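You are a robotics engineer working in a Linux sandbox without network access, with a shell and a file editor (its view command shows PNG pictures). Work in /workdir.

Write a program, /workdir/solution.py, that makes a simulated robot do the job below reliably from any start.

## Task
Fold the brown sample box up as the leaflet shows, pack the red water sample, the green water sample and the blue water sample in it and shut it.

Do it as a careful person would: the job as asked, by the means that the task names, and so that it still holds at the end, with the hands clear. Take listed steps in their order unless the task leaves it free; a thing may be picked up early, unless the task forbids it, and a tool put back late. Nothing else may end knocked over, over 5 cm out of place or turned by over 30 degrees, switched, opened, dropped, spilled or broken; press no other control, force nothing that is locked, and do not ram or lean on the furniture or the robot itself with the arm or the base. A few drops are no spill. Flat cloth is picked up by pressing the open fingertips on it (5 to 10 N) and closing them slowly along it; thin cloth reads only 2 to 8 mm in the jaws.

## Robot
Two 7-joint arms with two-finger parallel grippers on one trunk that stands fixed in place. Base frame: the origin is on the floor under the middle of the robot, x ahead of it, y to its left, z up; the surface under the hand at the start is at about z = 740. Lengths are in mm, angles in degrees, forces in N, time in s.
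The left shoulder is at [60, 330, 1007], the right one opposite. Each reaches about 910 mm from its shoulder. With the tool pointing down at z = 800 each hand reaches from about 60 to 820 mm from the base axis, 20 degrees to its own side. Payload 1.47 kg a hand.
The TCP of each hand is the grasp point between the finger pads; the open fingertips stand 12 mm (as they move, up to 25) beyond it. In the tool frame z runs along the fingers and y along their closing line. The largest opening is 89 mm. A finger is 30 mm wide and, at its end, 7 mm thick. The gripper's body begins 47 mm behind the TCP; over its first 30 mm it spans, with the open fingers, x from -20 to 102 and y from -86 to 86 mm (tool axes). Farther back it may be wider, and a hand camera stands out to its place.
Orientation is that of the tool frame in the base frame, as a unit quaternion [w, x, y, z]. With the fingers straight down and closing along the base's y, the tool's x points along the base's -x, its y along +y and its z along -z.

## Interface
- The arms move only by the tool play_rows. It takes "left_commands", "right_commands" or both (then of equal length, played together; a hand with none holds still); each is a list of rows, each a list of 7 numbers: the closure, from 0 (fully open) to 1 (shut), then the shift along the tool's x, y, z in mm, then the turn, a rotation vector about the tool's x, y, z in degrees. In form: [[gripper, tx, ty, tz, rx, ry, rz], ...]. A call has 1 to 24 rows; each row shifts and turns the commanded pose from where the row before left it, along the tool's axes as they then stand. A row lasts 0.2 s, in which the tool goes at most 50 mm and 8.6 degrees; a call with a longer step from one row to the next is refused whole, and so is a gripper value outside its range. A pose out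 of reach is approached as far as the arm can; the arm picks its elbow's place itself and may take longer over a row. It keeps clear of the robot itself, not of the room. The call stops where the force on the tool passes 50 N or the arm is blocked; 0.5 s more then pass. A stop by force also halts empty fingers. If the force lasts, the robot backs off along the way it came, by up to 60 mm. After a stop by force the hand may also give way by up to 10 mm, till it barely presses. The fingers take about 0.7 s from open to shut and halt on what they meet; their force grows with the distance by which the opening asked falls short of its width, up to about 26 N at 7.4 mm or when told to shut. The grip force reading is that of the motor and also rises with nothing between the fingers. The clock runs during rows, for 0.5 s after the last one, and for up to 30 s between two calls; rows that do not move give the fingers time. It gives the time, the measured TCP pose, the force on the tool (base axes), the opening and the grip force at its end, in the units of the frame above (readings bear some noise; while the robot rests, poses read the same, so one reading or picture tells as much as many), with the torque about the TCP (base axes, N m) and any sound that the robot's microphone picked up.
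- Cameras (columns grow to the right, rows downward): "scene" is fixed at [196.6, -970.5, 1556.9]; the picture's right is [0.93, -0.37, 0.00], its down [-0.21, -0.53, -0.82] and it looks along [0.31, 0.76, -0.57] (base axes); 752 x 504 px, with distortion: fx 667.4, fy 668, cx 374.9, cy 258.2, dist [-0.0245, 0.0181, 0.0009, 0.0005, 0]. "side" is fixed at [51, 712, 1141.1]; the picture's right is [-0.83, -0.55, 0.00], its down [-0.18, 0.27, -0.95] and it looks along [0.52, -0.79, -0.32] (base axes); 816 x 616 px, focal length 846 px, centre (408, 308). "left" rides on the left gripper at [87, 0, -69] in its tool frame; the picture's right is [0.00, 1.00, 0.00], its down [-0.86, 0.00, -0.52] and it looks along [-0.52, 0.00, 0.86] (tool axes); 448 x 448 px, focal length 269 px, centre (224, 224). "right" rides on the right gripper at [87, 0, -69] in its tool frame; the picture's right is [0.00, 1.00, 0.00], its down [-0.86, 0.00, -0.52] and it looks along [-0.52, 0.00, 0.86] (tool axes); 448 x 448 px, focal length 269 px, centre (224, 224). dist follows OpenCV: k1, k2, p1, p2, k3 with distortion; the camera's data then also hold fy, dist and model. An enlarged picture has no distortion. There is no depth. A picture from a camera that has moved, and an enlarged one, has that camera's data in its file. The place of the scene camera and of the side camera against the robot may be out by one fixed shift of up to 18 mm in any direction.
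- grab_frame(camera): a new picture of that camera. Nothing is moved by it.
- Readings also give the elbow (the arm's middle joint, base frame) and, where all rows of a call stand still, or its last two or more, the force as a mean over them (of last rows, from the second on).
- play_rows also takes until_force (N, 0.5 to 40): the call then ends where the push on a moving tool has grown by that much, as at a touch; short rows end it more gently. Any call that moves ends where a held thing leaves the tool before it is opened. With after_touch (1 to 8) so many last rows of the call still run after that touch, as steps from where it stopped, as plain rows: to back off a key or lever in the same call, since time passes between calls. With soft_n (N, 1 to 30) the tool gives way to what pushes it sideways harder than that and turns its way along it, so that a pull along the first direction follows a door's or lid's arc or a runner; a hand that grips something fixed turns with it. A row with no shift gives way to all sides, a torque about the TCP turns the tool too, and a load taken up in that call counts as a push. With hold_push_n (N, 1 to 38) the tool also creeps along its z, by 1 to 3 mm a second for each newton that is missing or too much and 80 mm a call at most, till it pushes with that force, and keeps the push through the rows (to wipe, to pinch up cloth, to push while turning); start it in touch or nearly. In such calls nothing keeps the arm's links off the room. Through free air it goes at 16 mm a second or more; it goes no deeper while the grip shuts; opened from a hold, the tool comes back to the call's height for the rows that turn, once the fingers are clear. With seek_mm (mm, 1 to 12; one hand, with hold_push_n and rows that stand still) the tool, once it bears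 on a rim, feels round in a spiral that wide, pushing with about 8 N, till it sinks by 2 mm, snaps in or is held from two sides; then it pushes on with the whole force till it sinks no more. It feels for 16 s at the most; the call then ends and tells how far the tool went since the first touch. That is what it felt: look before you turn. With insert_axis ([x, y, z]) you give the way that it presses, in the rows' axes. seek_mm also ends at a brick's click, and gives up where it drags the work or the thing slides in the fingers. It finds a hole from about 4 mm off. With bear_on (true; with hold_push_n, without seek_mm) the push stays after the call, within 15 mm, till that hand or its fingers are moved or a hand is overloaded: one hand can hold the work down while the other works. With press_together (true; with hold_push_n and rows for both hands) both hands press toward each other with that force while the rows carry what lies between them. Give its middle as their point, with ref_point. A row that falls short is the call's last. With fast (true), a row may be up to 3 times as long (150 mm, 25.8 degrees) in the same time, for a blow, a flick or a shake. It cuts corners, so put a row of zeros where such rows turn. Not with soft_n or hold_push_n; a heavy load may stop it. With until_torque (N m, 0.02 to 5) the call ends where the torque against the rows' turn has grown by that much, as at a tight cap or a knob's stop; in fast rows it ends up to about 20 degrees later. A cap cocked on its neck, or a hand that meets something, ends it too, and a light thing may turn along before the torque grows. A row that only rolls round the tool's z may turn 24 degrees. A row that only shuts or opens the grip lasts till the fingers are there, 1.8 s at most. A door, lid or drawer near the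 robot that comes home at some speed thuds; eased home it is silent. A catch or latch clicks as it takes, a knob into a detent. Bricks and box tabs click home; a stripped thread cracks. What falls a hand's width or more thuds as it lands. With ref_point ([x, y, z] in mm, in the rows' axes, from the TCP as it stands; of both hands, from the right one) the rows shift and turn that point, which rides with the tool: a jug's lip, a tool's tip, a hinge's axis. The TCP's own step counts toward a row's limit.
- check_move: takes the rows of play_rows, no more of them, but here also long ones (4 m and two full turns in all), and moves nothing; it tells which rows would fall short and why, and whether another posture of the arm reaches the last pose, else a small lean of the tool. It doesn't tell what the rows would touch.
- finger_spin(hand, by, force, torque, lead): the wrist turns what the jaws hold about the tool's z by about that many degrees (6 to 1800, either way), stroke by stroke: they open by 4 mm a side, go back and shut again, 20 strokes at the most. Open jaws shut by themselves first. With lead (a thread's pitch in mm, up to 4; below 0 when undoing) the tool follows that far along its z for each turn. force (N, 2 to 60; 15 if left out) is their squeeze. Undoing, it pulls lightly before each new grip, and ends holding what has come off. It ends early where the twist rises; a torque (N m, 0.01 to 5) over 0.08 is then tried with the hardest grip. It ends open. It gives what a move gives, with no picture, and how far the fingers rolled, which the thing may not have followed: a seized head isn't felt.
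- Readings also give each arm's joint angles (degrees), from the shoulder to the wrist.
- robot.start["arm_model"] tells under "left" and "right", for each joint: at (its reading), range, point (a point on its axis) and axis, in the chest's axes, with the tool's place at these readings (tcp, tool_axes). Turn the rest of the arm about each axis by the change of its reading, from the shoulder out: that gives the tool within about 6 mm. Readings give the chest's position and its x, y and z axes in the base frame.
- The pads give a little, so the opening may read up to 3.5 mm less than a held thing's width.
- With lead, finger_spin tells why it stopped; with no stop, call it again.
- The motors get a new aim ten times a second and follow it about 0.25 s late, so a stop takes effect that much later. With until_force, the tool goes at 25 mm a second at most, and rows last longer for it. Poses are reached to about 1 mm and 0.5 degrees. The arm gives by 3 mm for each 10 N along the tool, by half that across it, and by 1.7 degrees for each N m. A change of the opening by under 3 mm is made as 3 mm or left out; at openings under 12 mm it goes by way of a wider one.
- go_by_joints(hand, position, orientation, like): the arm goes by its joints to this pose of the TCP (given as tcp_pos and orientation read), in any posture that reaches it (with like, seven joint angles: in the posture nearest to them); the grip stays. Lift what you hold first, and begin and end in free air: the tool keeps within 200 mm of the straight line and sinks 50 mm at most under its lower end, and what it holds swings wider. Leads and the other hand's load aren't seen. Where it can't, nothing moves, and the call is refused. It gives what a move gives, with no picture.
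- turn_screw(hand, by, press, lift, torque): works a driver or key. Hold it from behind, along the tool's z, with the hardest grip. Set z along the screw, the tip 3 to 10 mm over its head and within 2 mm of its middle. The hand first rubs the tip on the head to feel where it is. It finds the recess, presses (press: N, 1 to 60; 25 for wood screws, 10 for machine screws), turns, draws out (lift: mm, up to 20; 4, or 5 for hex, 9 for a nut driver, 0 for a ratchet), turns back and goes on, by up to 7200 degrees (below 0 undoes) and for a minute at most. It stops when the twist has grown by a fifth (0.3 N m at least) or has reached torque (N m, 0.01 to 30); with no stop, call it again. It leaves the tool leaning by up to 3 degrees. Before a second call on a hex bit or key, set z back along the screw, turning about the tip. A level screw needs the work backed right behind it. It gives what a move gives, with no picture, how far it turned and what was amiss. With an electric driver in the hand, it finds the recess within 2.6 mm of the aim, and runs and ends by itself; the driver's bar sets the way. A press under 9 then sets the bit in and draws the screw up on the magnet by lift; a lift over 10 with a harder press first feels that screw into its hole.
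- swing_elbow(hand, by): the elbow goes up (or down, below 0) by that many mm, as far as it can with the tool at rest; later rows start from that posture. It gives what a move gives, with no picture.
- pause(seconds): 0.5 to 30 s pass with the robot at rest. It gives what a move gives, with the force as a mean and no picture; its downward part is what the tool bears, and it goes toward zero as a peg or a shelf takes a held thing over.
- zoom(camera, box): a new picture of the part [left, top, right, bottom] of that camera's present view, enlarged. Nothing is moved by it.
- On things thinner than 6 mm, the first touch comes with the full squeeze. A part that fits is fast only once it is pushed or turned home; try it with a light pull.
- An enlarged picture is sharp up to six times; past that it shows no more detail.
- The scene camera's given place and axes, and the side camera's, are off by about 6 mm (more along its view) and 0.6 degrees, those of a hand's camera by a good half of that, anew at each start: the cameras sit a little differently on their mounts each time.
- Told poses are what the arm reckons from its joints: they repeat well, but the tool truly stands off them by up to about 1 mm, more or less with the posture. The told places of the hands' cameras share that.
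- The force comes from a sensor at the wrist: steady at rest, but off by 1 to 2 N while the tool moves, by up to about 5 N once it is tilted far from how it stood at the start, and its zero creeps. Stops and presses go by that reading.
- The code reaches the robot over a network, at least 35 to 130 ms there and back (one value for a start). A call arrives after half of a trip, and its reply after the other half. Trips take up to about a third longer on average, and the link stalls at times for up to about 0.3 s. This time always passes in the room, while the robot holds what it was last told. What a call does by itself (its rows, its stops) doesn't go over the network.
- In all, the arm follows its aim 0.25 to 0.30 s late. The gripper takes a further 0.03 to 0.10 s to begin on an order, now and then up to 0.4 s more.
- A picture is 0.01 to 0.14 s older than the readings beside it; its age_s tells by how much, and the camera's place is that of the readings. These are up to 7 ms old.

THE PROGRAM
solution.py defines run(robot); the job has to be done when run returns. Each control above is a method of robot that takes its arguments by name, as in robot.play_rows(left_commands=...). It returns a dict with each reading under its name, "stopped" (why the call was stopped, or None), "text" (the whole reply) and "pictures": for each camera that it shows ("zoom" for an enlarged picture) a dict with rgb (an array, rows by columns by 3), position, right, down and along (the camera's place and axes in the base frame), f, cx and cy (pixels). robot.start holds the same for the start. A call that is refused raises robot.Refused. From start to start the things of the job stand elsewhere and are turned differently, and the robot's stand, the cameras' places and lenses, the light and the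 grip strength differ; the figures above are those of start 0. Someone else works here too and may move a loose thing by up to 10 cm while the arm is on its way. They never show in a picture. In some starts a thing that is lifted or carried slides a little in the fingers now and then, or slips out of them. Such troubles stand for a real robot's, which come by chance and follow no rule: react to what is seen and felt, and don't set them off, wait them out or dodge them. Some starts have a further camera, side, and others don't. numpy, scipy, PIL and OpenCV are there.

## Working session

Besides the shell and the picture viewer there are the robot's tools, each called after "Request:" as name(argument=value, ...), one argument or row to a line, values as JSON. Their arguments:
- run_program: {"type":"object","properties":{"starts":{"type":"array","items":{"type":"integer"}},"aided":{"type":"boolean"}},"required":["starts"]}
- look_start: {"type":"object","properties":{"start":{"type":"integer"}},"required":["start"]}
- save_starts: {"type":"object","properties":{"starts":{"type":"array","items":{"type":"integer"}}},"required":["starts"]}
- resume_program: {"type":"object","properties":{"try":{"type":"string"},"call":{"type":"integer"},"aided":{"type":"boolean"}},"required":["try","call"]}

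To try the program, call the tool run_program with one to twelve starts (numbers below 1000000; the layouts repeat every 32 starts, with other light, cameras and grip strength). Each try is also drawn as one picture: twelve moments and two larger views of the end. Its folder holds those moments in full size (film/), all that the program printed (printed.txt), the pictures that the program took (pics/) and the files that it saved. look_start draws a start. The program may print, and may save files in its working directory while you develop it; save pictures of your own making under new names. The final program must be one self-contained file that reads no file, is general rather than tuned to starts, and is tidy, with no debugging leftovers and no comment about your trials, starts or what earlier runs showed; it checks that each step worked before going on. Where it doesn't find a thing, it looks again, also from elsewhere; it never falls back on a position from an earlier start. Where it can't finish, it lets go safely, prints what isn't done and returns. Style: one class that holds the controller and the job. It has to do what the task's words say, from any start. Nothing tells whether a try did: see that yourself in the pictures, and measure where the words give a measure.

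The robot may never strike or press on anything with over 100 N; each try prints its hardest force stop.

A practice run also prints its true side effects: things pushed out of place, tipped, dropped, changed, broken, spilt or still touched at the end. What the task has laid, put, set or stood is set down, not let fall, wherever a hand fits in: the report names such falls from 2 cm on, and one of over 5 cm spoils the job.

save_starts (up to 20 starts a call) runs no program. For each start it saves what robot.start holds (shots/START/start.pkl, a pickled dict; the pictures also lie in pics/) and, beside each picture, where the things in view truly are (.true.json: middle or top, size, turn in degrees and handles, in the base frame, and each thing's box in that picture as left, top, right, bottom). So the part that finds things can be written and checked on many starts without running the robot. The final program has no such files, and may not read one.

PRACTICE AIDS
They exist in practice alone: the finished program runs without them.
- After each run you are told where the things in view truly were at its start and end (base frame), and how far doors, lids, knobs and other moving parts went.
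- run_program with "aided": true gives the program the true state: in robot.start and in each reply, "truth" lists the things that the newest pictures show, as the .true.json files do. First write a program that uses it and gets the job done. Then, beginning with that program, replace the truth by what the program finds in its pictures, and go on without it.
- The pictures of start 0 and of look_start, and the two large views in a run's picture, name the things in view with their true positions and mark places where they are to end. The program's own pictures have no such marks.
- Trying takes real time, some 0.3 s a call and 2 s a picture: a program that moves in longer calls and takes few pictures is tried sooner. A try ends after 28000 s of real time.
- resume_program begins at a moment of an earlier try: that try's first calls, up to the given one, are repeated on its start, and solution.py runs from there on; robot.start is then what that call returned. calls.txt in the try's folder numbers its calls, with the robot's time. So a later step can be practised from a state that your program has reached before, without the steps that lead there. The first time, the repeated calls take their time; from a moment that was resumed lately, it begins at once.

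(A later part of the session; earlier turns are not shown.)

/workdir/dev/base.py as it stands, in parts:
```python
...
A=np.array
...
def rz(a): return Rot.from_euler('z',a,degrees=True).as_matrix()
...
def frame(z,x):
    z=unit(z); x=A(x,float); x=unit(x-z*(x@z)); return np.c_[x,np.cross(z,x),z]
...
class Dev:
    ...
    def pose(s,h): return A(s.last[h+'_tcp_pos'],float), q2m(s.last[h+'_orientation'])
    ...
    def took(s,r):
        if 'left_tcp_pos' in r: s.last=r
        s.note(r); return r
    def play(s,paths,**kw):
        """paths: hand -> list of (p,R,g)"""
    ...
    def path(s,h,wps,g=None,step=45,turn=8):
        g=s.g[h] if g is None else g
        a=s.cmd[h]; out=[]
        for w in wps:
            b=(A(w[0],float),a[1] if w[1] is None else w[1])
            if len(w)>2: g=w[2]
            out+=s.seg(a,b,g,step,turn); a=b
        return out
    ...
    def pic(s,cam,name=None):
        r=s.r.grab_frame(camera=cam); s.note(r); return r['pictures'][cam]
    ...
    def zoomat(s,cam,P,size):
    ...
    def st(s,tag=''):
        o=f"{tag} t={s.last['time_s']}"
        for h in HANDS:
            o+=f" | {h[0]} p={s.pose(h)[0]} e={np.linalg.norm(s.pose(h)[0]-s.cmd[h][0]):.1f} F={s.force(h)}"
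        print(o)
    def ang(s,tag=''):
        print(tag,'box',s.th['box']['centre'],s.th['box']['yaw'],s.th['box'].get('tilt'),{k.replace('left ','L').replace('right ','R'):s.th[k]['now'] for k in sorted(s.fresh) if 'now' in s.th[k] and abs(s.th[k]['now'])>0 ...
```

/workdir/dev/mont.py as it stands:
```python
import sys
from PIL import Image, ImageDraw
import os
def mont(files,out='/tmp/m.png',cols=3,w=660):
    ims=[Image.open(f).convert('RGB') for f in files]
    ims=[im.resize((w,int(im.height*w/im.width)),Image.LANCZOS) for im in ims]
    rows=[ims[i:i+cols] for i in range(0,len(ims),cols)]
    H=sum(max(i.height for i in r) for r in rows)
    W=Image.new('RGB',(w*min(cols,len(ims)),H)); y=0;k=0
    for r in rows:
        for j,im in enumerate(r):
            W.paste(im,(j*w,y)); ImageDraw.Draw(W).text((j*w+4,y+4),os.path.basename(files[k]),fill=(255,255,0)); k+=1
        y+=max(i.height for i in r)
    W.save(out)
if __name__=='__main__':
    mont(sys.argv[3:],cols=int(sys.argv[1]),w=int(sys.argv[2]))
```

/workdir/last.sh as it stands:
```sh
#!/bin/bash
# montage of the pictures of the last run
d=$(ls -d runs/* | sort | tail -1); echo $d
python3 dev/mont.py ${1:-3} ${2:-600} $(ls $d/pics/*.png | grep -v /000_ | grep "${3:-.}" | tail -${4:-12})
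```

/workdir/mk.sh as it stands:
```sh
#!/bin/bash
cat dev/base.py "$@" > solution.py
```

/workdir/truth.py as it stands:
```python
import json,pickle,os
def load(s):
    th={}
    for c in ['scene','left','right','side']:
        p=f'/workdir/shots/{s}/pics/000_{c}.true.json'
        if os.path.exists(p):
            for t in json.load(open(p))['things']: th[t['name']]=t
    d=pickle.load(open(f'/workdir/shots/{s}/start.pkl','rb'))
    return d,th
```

View /tmp/m.png

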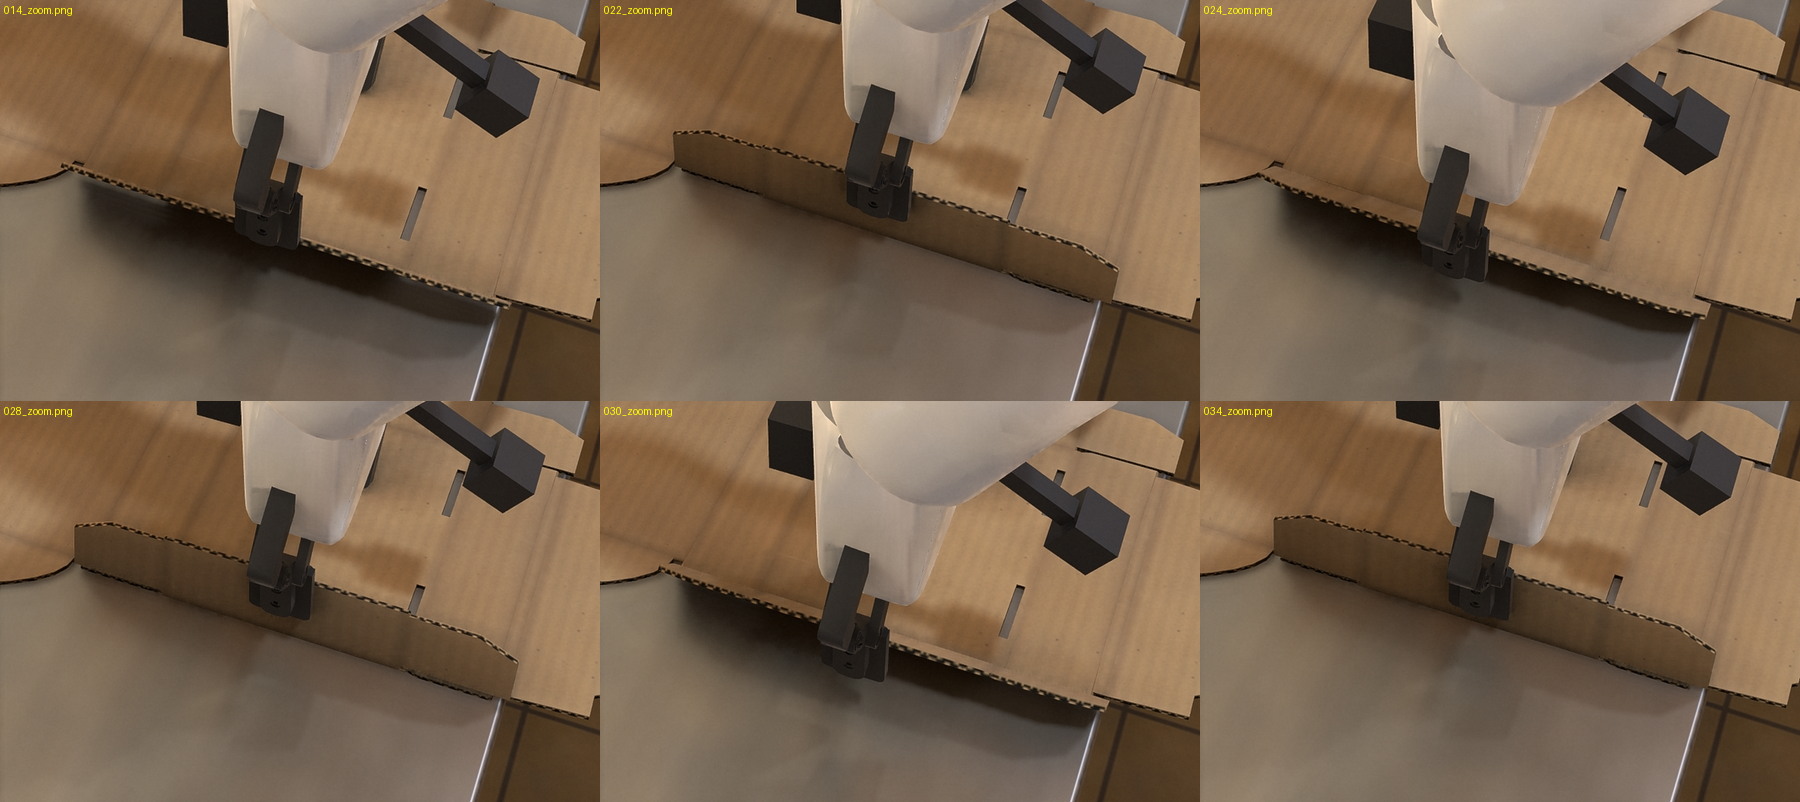

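```bash
cd /workdir; cat > dev/e5.py <<'E'
def run(robot):
    d=Dev(robot)
    c=A([415,-31,740]); B=rz(-89)
    W=lambda x,y,z: c+B@A([x,y,z],float)
    def lean(a): return frame(B@A([np.sin(np.radians(a)),0,-np.cos(np.radians(a))]),[-1,0,0])
    Rr=lean(-30); Rl=lean(25)
    tip=lambda x,z,R=Rl: W(x,0,z)-24.5*R[:,2]
    d.play({'left':d.path('left',[(tip(-150,70),Rl),(tip(-150,70),Rl,1),(tip(-135,20),Rl)],0),'right':d.path('right',[(tip(30,15,Rr),Rr),(tip(65,10,Rr),Rr)],1)}); d.st()
    d.play({'right':[(*d.cmd['right'],1)]*8},hold_push_n=22,bear_on=True,insert_axis=[float(v) for v in Rr.T@A([0,0,-1.])]); d.st()
    for pts in ([(-85,28),(-68,28)],[(-85,28),(-68,28),(-58,20)],[(-85,28),(-68,28),(-56,20),(-53,13)],[(-85,28),(-68,28),(-56,20),(-53,13),(-53,6)]):
        d.play({'left':d.path('left',[(tip(x,z),Rl) for x,z in pts],step=6)}); d.st()
        d.zoomat('scene',W(-80,0,20),300); d.ang('held')
        d.play({'left':d.path('left',[(tip(x,z),Rl) for x,z in pts[::-1][1:]+[(-130,25)]],step=12)})
        d.zoomat('scene',W(-80,0,20),300); d.ang('free')
    d.took(robot.pause(seconds=5)); d.zoomat('scene',W(-80,0,20),300); d.ang('free5')
E
./mk.sh dev/e5.py
```

```text
(no output)
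```

Request:
resume_program(
  try="runs/012_start67",
  call=31,
  aided=true,
)

```text
start 67: the program ran to its end; ended at 74 s after 21 calls; force stops 0; side effects: sample box is still touched; picture: runs/013_start67/film.png
truly, at the start (base frame, mm): brown sample box middle [411.0, -29.0, 741.0], turned -90.0 degrees; red water sample middle [525.0, -215.0, 754.0], turned 37.0 degrees; brown sample box inside top [412.0, -29.0, 743.0], turned -90.0 degrees; green water sample middle [722.0, -172.0, 754.0], turned 161.0 degrees; blue water sample middle [650.0, 210.0, 754.0], turned 4.0 degrees; brown sample box left back ear middle [498.0, 74.0, 741.0], turned to 0.0 degrees (shut 90.0, open 0.0); brown sample box left side middle [411.0, 74.0, 741.0], turned to 0.0 degrees (shut 90.0, open 0.0); brown sample box right back ear middle [498.0, -132.0, 741.0], turned to 0.0 degrees (shut 90.0, open 0.0); brown sample box right side middle [411.0, -132.0, 741.0], turned to 0.0 degrees (shut 90.0, open 0.0); brown sample box left lid wing middle [585.0, 64.0, 741.0], turned to 0.0 degrees (shut 90.0, open 0.0); brown sample box left front ear middle [320.0, 74.0, 741.0], turned to -0.0 degrees (shut 90.0, open 0.0); brown sample box back wall middle [499.0, -29.0, 741.0], turned to -0.0 degrees (shut 90.0, open 0.0); brown sample box right lid wing middle [585.0, -122.0, 741.0], turned to 0.0 degrees (shut 90.0, open 0.0); brown sample box right front ear middle [320.0, -132.0, 741.0], turned to -0.0 degrees (shut 90.0, open 0.0); brown sample box lid middle [582.0, -29.0, 741.0], turned to -0.0 degrees (shut 90.0, open 0.0); brown sample box front wall middle [322.0, -29.0, 741.0], turned to -0.0 degrees (shut 90.0, open 0.0)
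truly, at the end (base frame, mm): brown sample box middle [414.0, -51.0, 741.0], turned -88.0 degrees; red water sample middle [525.0, -215.0, 754.0], turned 37.0 degrees; brown sample box inside top [416.0, -51.0, 743.0], turned -88.0 degrees; green water sample middle [722.0, -172.0, 754.0], turned 161.0 degrees; blue water sample middle [650.0, 210.0, 754.0], turned 4.0 degrees; brown sample box right side middle [417.0, -155.0, 742.0], turned to 0.1 degrees (shut 90.0, open 0.0); brown sample box left side middle [411.0, 37.0, 762.0], turned to 69.9 degrees (shut 90.0, open 0.0); brown sample box right front ear middle [327.0, -157.0, 742.0], turned to 0.0 degrees (shut 90.0, open 0.0); brown sample box front wall middle [326.0, -54.0, 742.0], turned to 0.0 degrees (shut 90.0, open 0.0); brown sample box right back ear middle [504.0, -152.0, 742.0], turned to 0.1 degrees (shut 90.0, open 0.0); brown sample box back wall middle [502.0, -49.0, 741.0], turned to 0.1 degrees (shut 90.0, open 0.0); brown sample box left back ear middle [499.0, 40.0, 761.0], turned to -1.3 degrees (shut 90.0, open 0.0); brown sample box left front ear middle [321.0, 35.0, 761.0], turned to -1.3 degrees (shut 90.0, open 0.0); brown sample box wall top middle [301.0, -55.0, 742.0], turned to -0.0 degrees (shut 90.0, open 0.0); brown sample box inner wall middle [276.0, -55.0, 742.0], turned to -0.0 degrees (shut 90.0, open 0.0); brown sample box right lid wing middle [590.0, -139.0, 742.0], turned to 0.0 degrees (shut 90.0, open 0.0)
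truly, parts that move: brown sample box left back ear turns from 90 (shut) to 0 (open) degrees: 0 at the start, -1.3 to 0.1 on the way, -1.3 at the end; brown sample box left side turns from 90 (shut) to 0 (open) degrees: 0 at the start, 0 to 134.9 on the way, 69.9 at the end; brown sample box right back ear turns from 90 (shut) to 0 (open) degrees: 0 at the start, 0 to 0.1 on the way, 0.1 at the end; brown sample box right side turns from 90 (shut) to 0 (open) degrees: 0 at the start, 0 to 0.1 on the way, 0.1 at the end; brown sample box left lid wing turns from 90 (shut) to 0 (open) degrees: 0 at the start, 0 to 0 on the way, 0 at the end; brown sample box left front ear turns from 90 (shut) to 0 (open) degrees: -0 at the start, -1.4 to -0 on the way, -1.3 at the end; brown sample box back wall turns from 90 (shut) to 0 (open) degrees: -0 at the start, -0 to 0.1 on the way, 0.1 at the end; brown sample box right lid wing turns from 90 (shut) to 0 (open) degrees: 0 at the start, 0 to 0 on the way, 0 at the end
 t=41.0 | l p=[412.2 114.7 781.8] e=0.6 F=[-0.1  0.3  0.1] | r p=[ 412.8 -105.1  765.5] e=7.4 F=[-0.4  1.3  7.2]
 t=43.4 | l p=[412.7 114.8 782.2] e=0.5 F=[-0.1  0.3  0. ] | r p=[ 412.9 -105.3  764.5] e=8.1 F=[-3.6 -3.  22. ]
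 t=46.4 | l p=[414.9  47.9 794.6] e=4.6 F=[-2.3  4.   9.2] | r p=[ 413.  -105.2  764.5] e=8.1 F=[-3.  -2.7 21.5]
held box [414.0, -52.0, 741.0] -88.0 0 {'Lside': 88.3}
free box [414.0, -52.0, 741.0] -88.0 0 {'Lside': 47.7}
 t=52.0 | l p=[414.8  39.  783.5] e=2.3 F=[0.3 3.4 1.4] | r p=[ 413.1 -105.2  764.5] e=8.1 F=[-3.1 -2.5 21.2]
held box [414.0, -52.0, 741.0] -88.0 0 {'Lside': 109.1}
free box [414.0, -52.0, 741.0] -88.0 0 {'Lside': 54.6}
 t=58.3 | l p=[415.4  32.7 779.1] e=4.2 F=[-0.1  2.8  5.6] | r p=[ 413.2 -105.1  764.5] e=8.1 F=[-2.6 -2.4 21.6]
held box [414.0, -52.0, 741.0] -88.0 0 {'Lside': 126.6}
free box [414.0, -52.0, 741.0] -88.0 0 {'Lside': 63.6}
 t=65.2 | l p=[415.8  31.9 775. ] e=7.1 F=[-2.   3.1 10.1] | r p=[ 413.3 -105.   764.5] e=8.1 F=[-2.2 -2.1 21.1]
held box [414.0, -52.0, 741.0] -88.0 0 {'Lback ear': -1.0, 'Lfront ear': -1.0, 'Lside': 134.9}
free box [414.0, -52.0, 741.0] -88.0 0 {'Lback ear': -1.3, 'Lfront ear': -1.4, 'Lside': 69.9}
free5 box [414.0, -51.0, 741.0] -88.0 0 {'Lback ear': -1.3, 'Lfront ear': -1.3, 'Lside': 69.9}
```

```bash
cd /workdir; ./last.sh 3 600 zoom 9
```

```text
runs/013_start67
```

View /tmp/m.png

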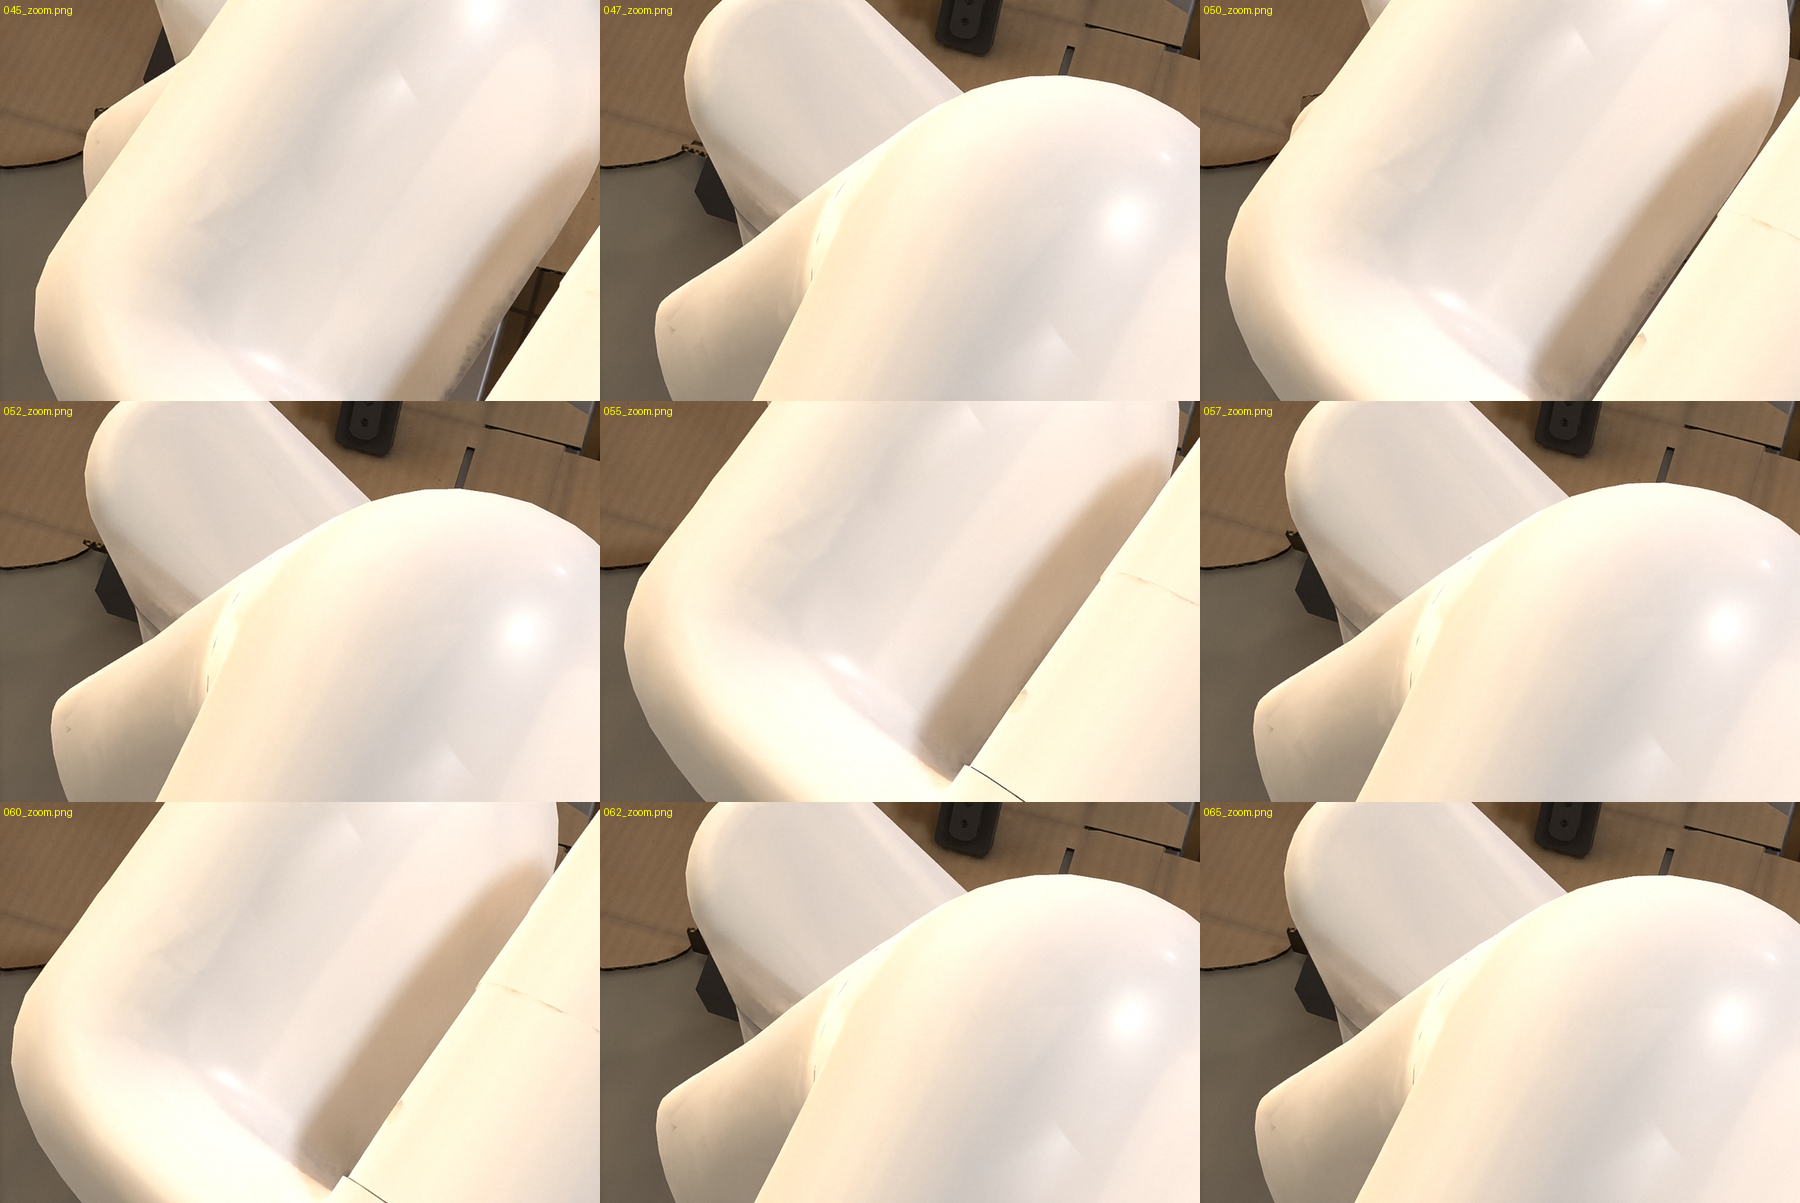

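```bash
cd /workdir
cat > dev/e5.py <<'E'
def run(robot):
    d=Dev(robot)
    c=A([414,-51.5,740]); B=rz(-88)
    W=lambda x,y,z: c+B@A([x,y,z],float)
    Rl=d.pose('left')[1]
    tip=lambda x,z,R=Rl: W(x,0,z)-24.5*R[:,2]
    def look(t):
        d.pic('left'); d.ang(t)
    base=[(-85,30),(-68,28),(-56,20)]
    for pts,hold in ((base+[(-53,12)],0),(base+[(-53,12),(-53,5)],0),(base+[(-53,12),(-53,0)],0),(base+[(-53,12),(-53,-2)],15)):
        d.play({'left':d.path('left',[(tip(x,z),Rl) for x,z in pts],step=8)}); d.st()
        if hold: d.took(robot.pause(seconds=hold))
        look('held')
        d.play({'left':d.path('left',[(tip(x,z),Rl) for x,z in pts[::-1][1:]+[(-110,30)]],step=12)})
        look('free')
    d.took(robot.pause(seconds=5)); look('free5')
E
./mk.sh dev/e5.py
```

```text
(no output)
```

Request:
resume_program(
  try="runs/013_start67",
  call=50,
  aided=true,
)

```text
start 67: the program ran to its end; ended at 113 s after 19 calls; force stops 0; side effects: sample box is still touched; picture: runs/014_start67/film.png
truly, at the start (base frame, mm): brown sample box middle [411.0, -29.0, 741.0], turned -90.0 degrees; red water sample middle [525.0, -215.0, 754.0], turned 37.0 degrees; brown sample box inside top [412.0, -29.0, 743.0], turned -90.0 degrees; green water sample middle [722.0, -172.0, 754.0], turned 161.0 degrees; blue water sample middle [650.0, 210.0, 754.0], turned 4.0 degrees; brown sample box left back ear middle [498.0, 74.0, 741.0], turned to 0.0 degrees (shut 90.0, open 0.0); brown sample box left side middle [411.0, 74.0, 741.0], turned to 0.0 degrees (shut 90.0, open 0.0); brown sample box right back ear middle [498.0, -132.0, 741.0], turned to 0.0 degrees (shut 90.0, open 0.0); brown sample box right side middle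 [411.0, -132.0, 741.0], turned to 0.0 degrees (shut 90.0, open 0.0); brown sample box left lid wing middle [585.0, 64.0, 741.0], turned to 0.0 degrees (shut 90.0, open 0.0); brown sample box left front ear middle [320.0, 74.0, 741.0], turned to -0.0 degrees (shut 90.0, open 0.0); brown sample box back wall middle [499.0, -29.0, 741.0], turned to -0.0 degrees (shut 90.0, open 0.0); brown sample box right lid wing middle [585.0, -122.0, 741.0], turned to 0.0 degrees (shut 90.0, open 0.0); brown sample box right front ear middle [320.0, -132.0, 741.0], turned to -0.0 degrees (shut 90.0, open 0.0); brown sample box lid middle [582.0, -29.0, 741.0], turned to -0.0 degrees (shut 90.0, open 0.0); brown sample box front wall middle [322.0, -29.0, 741.0], turned to -0.0 degrees (shut 90.0, open 0.0)
truly, at the end (base frame, mm): brown sample box middle [415.0, -53.0, 741.0], turned -89.0 degrees; red water sample middle [525.0, -215.0, 754.0], turned 37.0 degrees; brown sample box inside top [417.0, -53.0, 743.0], turned -89.0 degrees; green water sample middle [722.0, -172.0, 754.0], turned 161.0 degrees; blue water sample middle [650.0, 210.0, 754.0], turned 4.0 degrees; brown sample box left side middle [413.0, 26.0, 763.0], turned to 96.7 degrees (shut 90.0, open 0.0); brown sample box right side middle [418.0, -156.0, 742.0], turned to 0.1 degrees (shut 90.0, open 0.0); brown sample box left front ear middle [331.0, 44.0, 765.0], turned to -45.2 degrees (shut 90.0, open 0.0); brown sample box left back ear middle [493.0, 45.0, 765.0], turned to -45.3 degrees (shut 90.0, open 0.0); brown sample box front wall middle [327.0, -55.0, 742.0], turned to 0.0 degrees (shut 90.0, open 0.0); brown sample box right front ear middle [327.0, -158.0, 742.0], turned to 0.0 degrees (shut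 90.0, open 0.0); brown sample box right back ear middle [505.0, -153.0, 742.0], turned to 0.2 degrees (shut 90.0, open 0.0); brown sample box back wall middle [503.0, -51.0, 742.0], turned to 0.2 degrees (shut 90.0, open 0.0); brown sample box wall top middle [302.0, -55.0, 742.0], turned to -0.0 degrees (shut 90.0, open 0.0); brown sample box inner wall middle [278.0, -56.0, 742.0], turned to -0.0 degrees (shut 90.0, open 0.0); brown sample box right lid wing middle [591.0, -142.0, 742.0], turned to 0.0 degrees (shut 90.0, open 0.0)
truly, parts that move: brown sample box left back ear turns from 90 (shut) to 0 (open) degrees: 0 at the start, -78.9 to 0.1 on the way, -45.3 at the end; brown sample box left side turns from 90 (shut) to 0 (open) degrees: 0 at the start, 0 to 161.6 on the way, 96.7 at the end; brown sample box right back ear turns from 90 (shut) to 0 (open) degrees: 0 at the start, 0 to 0.2 on the way, 0.2 at the end; brown sample box right side turns from 90 (shut) to 0 (open) degrees: 0 at the start, 0 to 0.1 on the way, 0.1 at the end; brown sample box left lid wing turns from 90 (shut) to 0 (open) degrees: 0 at the start, 0 to 0 on the way, 0 at the end; brown sample box left front ear turns from 90 (shut) to 0 (open) degrees: -0 at the start, -78.9 to -0 on the way, -45.2 at the end; brown sample box back wall turns from 90 (shut) to 0 (open) degrees: -0 at the start, -0 to 0.2 on the way, 0.2 at the end; brown sample box right lid wing turns from 90 (shut) to 0 (open) degrees: 0 at the start, 0 to 0 on the way, 0 at the end
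 t=71.9 | l p=[412.6  16.8 779.7] e=7.4 F=[-5.2 15.5 19.3] | r p=[ 413.4 -105.2  764.4] e=0.4 F=[-2.3 -2.9 21.3]
held box [414.0, -52.0, 741.0] -88.0 0 {'Lback ear': -26.5, 'Lfront ear': -26.5, 'Lside': 147.0}
free box [414.0, -52.0, 741.0] -88.0 0 {'Lback ear': -12.7, 'Lfront ear': -12.7, 'Lside': 77.3}
 t=77.4 | l p=[412.8  15.  777. ] e=10.4 F=[-5.9 13.  26.6] | r p=[ 413.5 -105.2  764.4] e=0.5 F=[-1.9 -2.8 21.2]
held box [414.0, -52.0, 741.0] -88.0 0 {'Lback ear': -51.0, 'Lfront ear': -51.1, 'Lside': 154.0}
free box [414.0, -52.0, 741.0] -88.0 0 {'Lback ear': -33.6, 'Lfront ear': -33.6, 'Lside': 83.5}
 t=83.3 | l p=[412.4  11.9 773.5] e=11.4 F=[-6.4  8.4 28.3] | r p=[ 413.6 -105.2  764.4] e=0.6 F=[-1.4 -2.4 20.9]
held box [414.0, -52.0, 741.0] -88.0 0 {'Lback ear': -78.9, 'Lfront ear': -78.8, 'Lside': 161.3}
free box [414.0, -52.0, 741.0] -88.0 0 {'Lback ear': -37.7, 'Lfront ear': -37.7, 'Lside': 88.1}
 t=89.3 | l p=[412.6  13.5 772.8] e=12.8 F=[-9.  12.3 35.7] | r p=[ 413.7 -105.2  764.4] e=0.6 F=[-2.  -2.5 23.1]
held box [415.0, -53.0, 741.0] -89.0 0 {'Lback ear': -78.9, 'Lfront ear': -78.9, 'Lside': 161.5}
free box [415.0, -53.0, 741.0] -89.0 0 {'Lback ear': -45.3, 'Lfront ear': -45.2, 'Lside': 96.7}
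free5 box [415.0, -53.0, 741.0] -89.0 0 {'Lback ear': -45.3, 'Lfront ear': -45.2, 'Lside': 96.7}
```

```bash
cd /workdir; tail -5 runs/013_start67/calls.txt; ./last.sh 4 448 left 8
```

```text
48 65.2 s zoom
49 67.9 s play_rows
50 68.0 s zoom
51 73.6 s pause
52 73.7 s zoom
runs/014_start67
```

```bash
cd /workdir
mkdir -p src; cat > src/00_head.py <<'E'
"""Folds the sample box, packs the three water samples and shuts it.

Box frame: origin on the table under the middle of the box's floor, x across the blank, y towards the lid, z up.
Lengths are in mm, angles in degrees, forces in N.
"""
import itertools

import cv2
import numpy as np
from scipy import ndimage, optimize
from scipy.spatial.transform import Rotation

HANDS = ("left", "right")
UP = np.array([0.0, 0.0, 1.0])
FULL_OPEN = 88.9
GIVE_ACROSS, GIVE_ALONG = 0.53, 0.3  # mm that a fingertip yields per newton

CARD = 2.6
HALF_X, HALF_Y, WALL = 81.5, 66.5, 43.0
EAR_HINGE = 63.3
LID_HALF, LID_HINGE, FLAP_HINGE = 77.0, 109.6, 232.6
WING, FLAP = 35.0, 34.4


class Trouble(Exception):
    """A step that could not be completed."""


def vec(*values):
    return np.array(values, float)


def unit(v):
    return np.asarray(v, float) / np.linalg.norm(v)


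def sin(angle):
    return np.sin(np.radians(angle))


def cos(angle):
    return np.cos(np.radians(angle))


def wrap(angle):
    return (angle + 180.0) % 360.0 - 180.0


def heading(v):
    return float(np.degrees(np.arctan2(v[1], v[0])))


def level(angle):
    return vec(cos(angle), sin(angle), 0.0)


def turn(rotvec):
    return Rotation.from_rotvec(rotvec, degrees=True).as_matrix()


def turn_of(matrix):
    return Rotation.from_matrix(matrix).as_rotvec(degrees=True)


def tool_axes(spin, lean=(0.0, 0.0, 0.0)):
    """Fingers down with the camera towards the heading `spin`, then the wrist leant along the level vector `lean`."""
    x = level(spin)
    return turn(np.cross(UP, lean)) @ np.column_stack([x, np.cross(-UP, x), -UP])


def spin_and_lean(axes):
    side = np.cross(UP, -axes[:, 2])
    size = np.linalg.norm(side)
    tilt = side / size * np.degrees(np.arctan2(size, -axes[2, 2])) if size > 1e-9 else np.zeros(3)
    return heading(turn(-tilt) @ axes[:, 0]), np.cross(tilt, UP)


def tip_reach(opening):
    """How far the fingertips stand beyond the TCP: the fingers swing on 55 mm links."""
    return np.sqrt(55.0 ** 2 - (opening / 2 - 9.0) ** 2) - 30.0


def grip_pose(point, axes, opening, towards=None):
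    """The pose that brings the middle between the tips to `point`, or the pad's end of the finger lying `towards`."""
    offset = axes[:, 2] * tip_reach(opening)
    if towards is not None:
        offset = offset + axes[:, 1] * np.sign(axes[:, 1] @ towards) * opening / 2
    return point - offset, axes, opening


def hand_balls(opening):
    """Balls (x, y, z, radius) in the tool frame that cover the hand."""
    half, tip = opening / 2, tip_reach(opening)
    balls = [(87, 0, -76, 21), (60, 0, -100, 10), (-50, 0, -112, 27), (0, 0, -66, 22), (0, 0, -135, 42),
             (0, 0, -170, 43), (0, 0, -210, 45), (0, 0, -250, 47)]
    for s in (-1, 1):
        balls += [(x, s * (half + 4), tip - 6, 6) for x in (-9, 0, 9)]
        balls += [(x, s * (half + 7), tip - back, 8) for x in (-7, 7) for back in (16, 29)]
        balls += [(0, s * (half + 12), tip - 44, 14), (0, s * (half + 26), tip - 59, 13),
                  (0, s * (44 + 0.66 * half), -50 - 0.2 * half, 13), (0, s * 31, -68, 24), (0, s * 22, -102, 33)]
    return np.array(balls, float)


def gap_between(a, b):
    return float((np.linalg.norm(a[:, None, :3] - b[None, :, :3], axis=2) - a[:, None, 3] - b[None, :, 3]).min())


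class BoxPacker:
    """The controller of both arms, and the job."""

E
cat > src/10_arms.py <<'E'
    # ---- Arm control. A pose is (TCP, tool axes, opening). ----

    def init_arms(self):
        self.reading = self.robot.start
        self.aim = {hand: self.pose(hand) for hand in HANDS}
        self.chest = vec(*self.reading["chest position"]), np.array(self.reading["chest axes"], float).T
        self.bearing = set()

    def pose(self, hand):
        w, x, y, z = self.reading[hand + "_orientation"]
        return (vec(*self.reading[hand + "_tcp_pos"]), Rotation.from_quat([x, y, z, w]).as_matrix(),
                float(np.clip(self.reading[hand + "_grip_width"], 0.0, FULL_OPEN)))

    def force(self, hand):
        return vec(*self.reading[hand + "_ft_force"])

    def joints(self, hand):
        return vec(*self.reading[hand + "_joint angles"])

    def resync(self, hand):
        self.aim[hand] = self.pose(hand)[:2] + (self.aim[hand][2],)

    def play(self, tracks, **options):
        """Plays one pose per row for each hand; returns why it was stopped, or None."""
        count = max(map(len, tracks.values()))
        for first in range(0, count, 24):
            commands = {}
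            for hand, track in tracks.items():
                rows = []
                for pose in (list(track) + [track[-1]] * (count - len(track)))[first:first + 24]:
                    point, axes, _ = self.aim[hand]
                    closure = np.clip(1 - pose[2] / FULL_OPEN, 0, 1)
                    rows.append([float(v) for v in (closure, *(axes.T @ (pose[0] - point)), *turn_of(axes.T @ pose[1]))])
                    self.aim[hand] = pose
                commands[hand + "_commands"] = rows
            self.reading = self.robot.play_rows(**commands, **options)
            if self.reading["stopped"]:
                for hand in tracks:
                    self.resync(hand)
                return self.reading["stopped"]
        return None

    @staticmethod
    def between(start, goals, step=45.0, degrees=8.0):
        """Rows along straight lines from `start` through the goals."""
        track = []
        for goal in goals:
            shift, rotation = goal[0] - start[0], turn_of(start[1].T @ goal[1])
            count = int(np.ceil(max(np.linalg.norm(shift) / step, np.linalg.norm(rotation) / degrees, 1)))
            for k in np.arange(1, count + 1) / count:
                track.append((start[0] + k * shift, start[1] @ turn(k * rotation), start[2] + k * (goal[2] - start[2])))
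            start = goal
        return track

    def move(self, hand, goals, step=45.0, **options):
        return self.play({hand: self.between(self.aim[hand], goals, step)}, **options)

    def shifted(self, hand, shift):
        point, axes, opening = self.aim[hand]
        return point + shift, axes, opening

    def set_opening(self, hand, opening):
        self.play({hand: [self.aim[hand][:2] + (opening,)]})

    def wait(self, seconds):
        self.reading = self.robot.pause(seconds=seconds)

    def touch(self, hand, shift, force=3.0, step=2.0):
        """Moves by up to `shift` until something is felt; tells whether it was."""
        return self.move(hand, [self.shifted(hand, shift)], step, until_force=force) is not None

    def bear_down(self, hand, force):
        """Presses straight down from just above a surface and keeps pressing."""
        down = [float(v) for v in -self.aim[hand][1][2]]
        for _ in range(3):
            self.play({hand: [self.aim[hand]] * 5}, hold_push_n=force, bear_on=True, insert_axis=down)
            self.resync(hand)
            self.aim[hand] = self.shifted(hand, -UP * GIVE_ALONG * self.force(hand)[2])
            self.bearing.add(hand)
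            if self.force(hand)[2] > 0.7 * force:
                return
        raise Trouble("the holding hand finds nothing to press on")

    def settle(self, hands):
        """In free air the readings show the true commanded pose; tells whether that is where it was meant to be."""
        there = True
        for hand in hands:
            (point, axes, _), (aim, aim_axes, _) = self.pose(hand), self.aim[hand]
            if np.linalg.norm(point - aim) > 1.5 or np.linalg.norm(turn_of(axes.T @ aim_axes)) > 0.8:
                self.resync(hand)
                there = False
        return there

    # ---- Kinematics, for choosing how to hold the hands. ----

    def forward(self, hand, joints):
        """TCP, tool axes, joint points and joint axes for a batch of joint angles."""
        model = self.model[hand]
        count = len(joints)
        rotation, shift = np.tile(self.chest[1], (count, 1, 1)), np.tile(self.chest[0], (count, 1))
        points, axes = [], []
        for k in range(7):
            point, axis = vec(*model["point"][k]), unit(model["axis"][k])
            points.append(rotation @ point + shift)
            axes.append(rotation @ axis)
            rotation = rotation @ turn(np.outer(joints[:, k] - model["at"][k], axis))
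            shift = points[-1] - rotation @ point
        return (rotation @ vec(*model["tcp"]) + shift, rotation @ np.array(model["tool_axes"]).T,
                np.stack(points, 1), np.stack(axes, 1))

    def inverse(self, hand, poses):
        """Elbow-up joint angles for each pose, the joint points, and a margin that is negative out of reach."""
        goal, goal_axes = np.array([p[0] for p in poses]), np.array([p[1] for p in poses])
        model = self.model[hand]
        shoulder = self.chest[0] + self.chest[1] @ model["point"][0]
        sense = np.sign(model["axis"][0][2])
        wrist = goal - 247.0 * goal_axes[:, :, 2] - shoulder
        bearing = np.degrees(np.arctan2(wrist[:, 1], wrist[:, 0]))
        joints = np.tile(vec(0, 10, 0, 110, 0, 60, 0), (len(poses), 1))
        joints[:, 0] = sense * bearing
        seed_axes = self.forward(hand, joints)[1]
        roll = np.einsum("nij,ni->nj", seed_axes, goal_axes[:, :, 0])
        joints[:, 6] = sense * np.degrees(np.arctan2(roll[:, 1], roll[:, 0]))
        free = [0, 1, 3, 4, 5, 6]
        for _ in range(18):
            tcp, axes, points, joint_axes = self.forward(hand, joints)
            error = np.hstack([goal - tcp, 200 * np.radians(turn_of(goal_axes @ axes.transpose(0, 2, 1)))])
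            jacobian = np.concatenate([np.cross(joint_axes, tcp[:, None] - points), 200 * joint_axes], 2)[:, free]
            normal = jacobian @ jacobian.transpose(0, 2, 1) + 100.0 * np.eye(6)
            change = np.degrees(np.linalg.solve(normal, jacobian @ error[:, :, None])[:, :, 0])
            joints[:, free] += change / np.maximum(1, np.abs(change).max(1, keepdims=True) / 25)
        joints[:, 6] = wrap(joints[:, 6])
        limits = np.array(model["range"])
        margin = np.minimum(joints - limits[:, 0], limits[:, 1] - joints).min(1)
        margin = np.minimum(margin, 636.0 - np.linalg.norm(points[:, 5] - points[:, 1], axis=1))
        miss = np.linalg.norm(error, axis=1)
        return joints, points, np.where(miss > 3, -10 - miss, margin)

    @staticmethod
    def arm_balls(pose, points=None):
        """Balls in the base frame that cover the hand and, given the joint points, the forearm."""
        balls = hand_balls(pose[2])
        balls[:, :3] = balls[:, :3] @ pose[1].T + pose[0]
        if points is None:
            return balls
        forearm = [(*(points[5] + k * (points[3] - points[5])), 55.0) for k in np.linspace(0, 1, 6)]
        return np.vstack([balls, forearm])

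    def rate(self, hand, options, obstacles=None):
        """For each option (a list of poses): its margin to the joints' limits and to obstacles, and the balls swept."""
        joints, points, margins = self.inverse(hand, [pose for option in options for pose in option])
        rated, first = [], 0
        for option in options:
            part = slice(first, first + len(option))
            first += len(option)
            margin = margins[part].min() if np.ptp(joints[part, 6]) < 200 else -10.0
            balls = np.vstack([self.arm_balls(pose, p) for pose, p in zip(option, points[part])])
            margin = min(margin, self.room_gap(balls))
            if obstacles is not None and margin > 0:
                margin = min(margin, 4 * gap_between(balls, obstacles))
            rated.append((margin, balls))
        return rated

    def effort(self, hand, pose):
        """A small cost for turning the wrist from where it is."""
        return 0.02 * abs(self.inverse(hand, [pose])[0][0, 6] - self.joints(hand)[6])

    def choose_pair(self, work_options, hold_options, obstacles=None):
        """The best (margin, working hand, index of its option, holding hand, index of its option)."""
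        best = (-np.inf,)
        for worker, holder in (HANDS, HANDS[::-1]):
            works = self.rate(worker, work_options)
            if max(margin for margin, _ in works) <= 0:
                continue
            holds = self.rate(holder, hold_options, obstacles)
            efforts = 0.02 * np.abs(self.inverse(holder, [o[0] for o in hold_options])[0][:, 6] - self.joints(holder)[6])
            for i, (work_margin, work_balls) in enumerate(works):
                if work_margin <= 0:
                    continue
                effort = self.effort(worker, work_options[i][0])
                for j, (hold_margin, hold_balls) in enumerate(holds):
                    bonus = -effort - efforts[j]
                    margin = min(work_margin, hold_margin, 30.0)
                    if margin > 0 and margin + bonus > best[0]:
                        margin = min(margin, gap_between(work_balls, hold_balls))
                        if margin > 0 and margin + bonus > best[0]:
                            best = (margin + bonus, worker, i, holder, j)
        return best if len(best) > 1 else None

    # ---- Travel through free air. ----

    def raised(self, pose, height):
        """The pose lifted until no part of the hand is lower than `height` over the table."""
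        balls = self.arm_balls(pose)
        lift = self.table + height - (balls[:, 2] - balls[:, 3]).min()
        return pose[0] + UP * max(lift, 0.0), pose[1], pose[2]

    def flight(self, hand, stops, step, degrees):
        """Rows through the stops, the wrist turning the way round that its last joint allows."""
        rolls = self.inverse(hand, stops)[0][:, 6]
        rolls[0] += 360 * np.round((self.joints(hand)[6] - rolls[0]) / 360)
        sense = -np.sign(self.model[hand]["axis"][0][2])
        track = []
        for a, b, roll in zip(stops, stops[1:], np.diff(rolls)):
            (spin, lean), (end_spin, end_lean) = spin_and_lean(a[1]), spin_and_lean(b[1])
            change = sense * roll + wrap(end_spin - spin - sense * roll)
            rotation = abs(change) + np.linalg.norm(end_lean - lean)
            count = int(np.ceil(max(np.linalg.norm(b[0] - a[0]) / step, rotation / degrees, 1)))
            for k in np.arange(1, count + 1) / count:
                track.append((a[0] + k * (b[0] - a[0]), tool_axes(spin + k * change, lean + k * (end_lean - lean)), b[2]))
        return track

    def rest_pose(self, hand, like=None):
        side = 1 if hand == "left" else -1
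        like = like or self.aim[hand]
        point = vec(370, side * 250, self.table + 230)
        bearing = heading(point - vec(60, side * 330, 0))
        spin = bearing + np.clip(wrap(spin_and_lean(like[1])[0] - bearing), -140, 140)
        return point, tool_axes(spin), like[2]

    def lift_off(self, hands, height):
        """Lifts the hands straight up."""
        tracks = {}
        for hand in hands:
            goal = self.raised(self.aim[hand], height)
            if goal[0][2] > self.aim[hand][0][2] + 1:
                ease = [self.shifted(hand, 12 * UP)] if hand in self.bearing else []
                tracks[hand] = self.between(self.aim[hand], ease + [goal])
        if tracks:
            self.play(tracks)
            self.bearing -= set(tracks)
            self.settle(tracks)

    def travel(self, goals, height=75.0, gentle=False):
        """Brings the hands over their goals, at least `height` above the table all the way."""
        self.lift_off(goals, height)
        goals = {hand: self.raised(goal, height) for hand, goal in goals.items()}
        step, degrees = (35.0, 8.0) if gentle else (60.0, 17.0)
        for _ in range(3):
            ways = {}
            for hand in HANDS:
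                start = self.aim[hand]
                if hand in goals:
                    goal = goals[hand]
                    detour = self.rest_pose(hand, goal)
                    aside = detour[0], start[1], start[2]
                    routes = [[start, goal], [start, detour, goal], [start, aside, detour, goal]]
                    ways[hand] = [self.flight(hand, route, step, degrees) for route in routes]
                    ways[hand] = [[self.raised(pose, height) for pose in way] for way in ways[hand]]
                    ways[hand] += [[start] * delay + way for way in ways[hand] for delay in (4, 10)]
                else:
                    ways[hand] = [[start]]
            best = None
            for left, right in sorted(itertools.product(ways["left"], ways["right"]), key=lambda p: max(map(len, p))):
                gap = self.flight_gap(left, right)
                if best is None or gap > best[0] + 1:
                    best = gap, {"left": left, "right": right}
                if gap > 15:
                    break
            self.play({hand: best[1][hand] for hand in goals}, **({} if gentle else {"fast": True}))
            if self.settle(goals):
                return
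        raise Trouble("a hand does not get to its place")

    def flight_gap(self, left, right):
        gap = np.inf
        for k in range(max(len(left), len(right))):
            a, b = (self.arm_balls(track[min(k, len(track) - 1)]) for track in (left, right))
            gap = min(gap, gap_between(a, b), self.room_gap(a), self.room_gap(b))
        return gap

E
cat > /tmp/t.py <<'E'
import sys,time; sys.path+=['/workdir']
from truth import load
src=open('/workdir/src/00_head.py').read()+open('/workdir/src/10_arms.py').read()
exec(src)
np.set_printoptions(precision=1,suppress=True,linewidth=200)
class R: pass
r=R(); r.start=load(3)[0]
j=BoxPacker(); j.robot=r; j.model=r.start['arm_model']; j.init_arms(); j.table=740; j.room_gap=lambda b:100
for h in HANDS:
    t=time.time(); q,p,m=j.inverse(h,[j.pose(h)]); print(time.time()-t,q,j.joints(h),m, j.model[h]['axis'][0], j.model[h]['axis'][6])
print(j.inverse('left',[(vec(410.6,105.8,764.5),tool_axes(180),0),(vec(536.6,-28.7,897.2),tool_axes(180,vec(31.1,0,0)),0),(vec(770,280,800),tool_axes(90),0)])[::2])
print(j.inverse('right',[(vec(410.6,-105.8,764.5),tool_axes(s),0) for s in range(0,360,45)])[::2])
print(spin_and_lean(tool_axes(33,vec(10,-20,0))), tip_reach(0),tip_reach(88.9))
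E
python3 /tmp/t.py
```

```text
0.005738973617553711 [[  34.8  -18.2    0.   118.3   -0.    79.9 -145.2]] [  60.6  -19.8  -21.4  118.2   -7.2   80.4 -138.4] [29.8] [0.0, 0.0, -1.0] [-0.0001, 0.0001, 1.0]
0.004858493804931641 [[  18.3  -21.5    0.   128.    -0.2   73.4 -161.6]] [  79.2  -35.4  -47.6  126.6  -25.8   80.  -137.7] [13.4] [0.0, 0.0, 1.0] [0.0012, -0.001, -1.0]
(array([[  32.6,   12.7,    0. ,  140.3,   -0. ,   27. , -147.4],
       [  30. ,   67.3,    0. ,   24. ,   16.6,  115.3, -146.5],
       [   4.1,   64.5,    0. ,   44.6,   -0. ,   70.9,   94. ]]), array([ 27.6, -12.7,  -1.3]))
(array([[  32.6,   12.7,    0. ,  140.3,    0. ,   27. ,   32.6],
       [  32.6,   12.7,    0. ,  140.3,    0. ,   27. ,  -12.4],
       [  32.6,   12.7,    0. ,  140.3,    0. ,   27. ,  -57.4],
       [  32.6,   12.7,    0. ,  140.3,    0. ,   27. , -102.4],
       [  32.6,   12.7,    0. ,  140.3,    0. ,   27. , -147.4],
       [  32.6,   12.7,    0. ,  140.3,    0. ,   27. ,  167.6],
       [  32.6,   12.7,    0. ,  140.3,    0. ,   27. ,  122.6],
       [  32.6,   12.7,    0. ,  140.3,    0. ,   27. ,   77.6]]), array([40.7, 40.7, 40.7, 40.7, 27.6,  7.4, 40.7, 40.7]))
(32.99999999999999, array([ 10., -20.,   0.])) 24.258639865002145 12.051129592437825
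```

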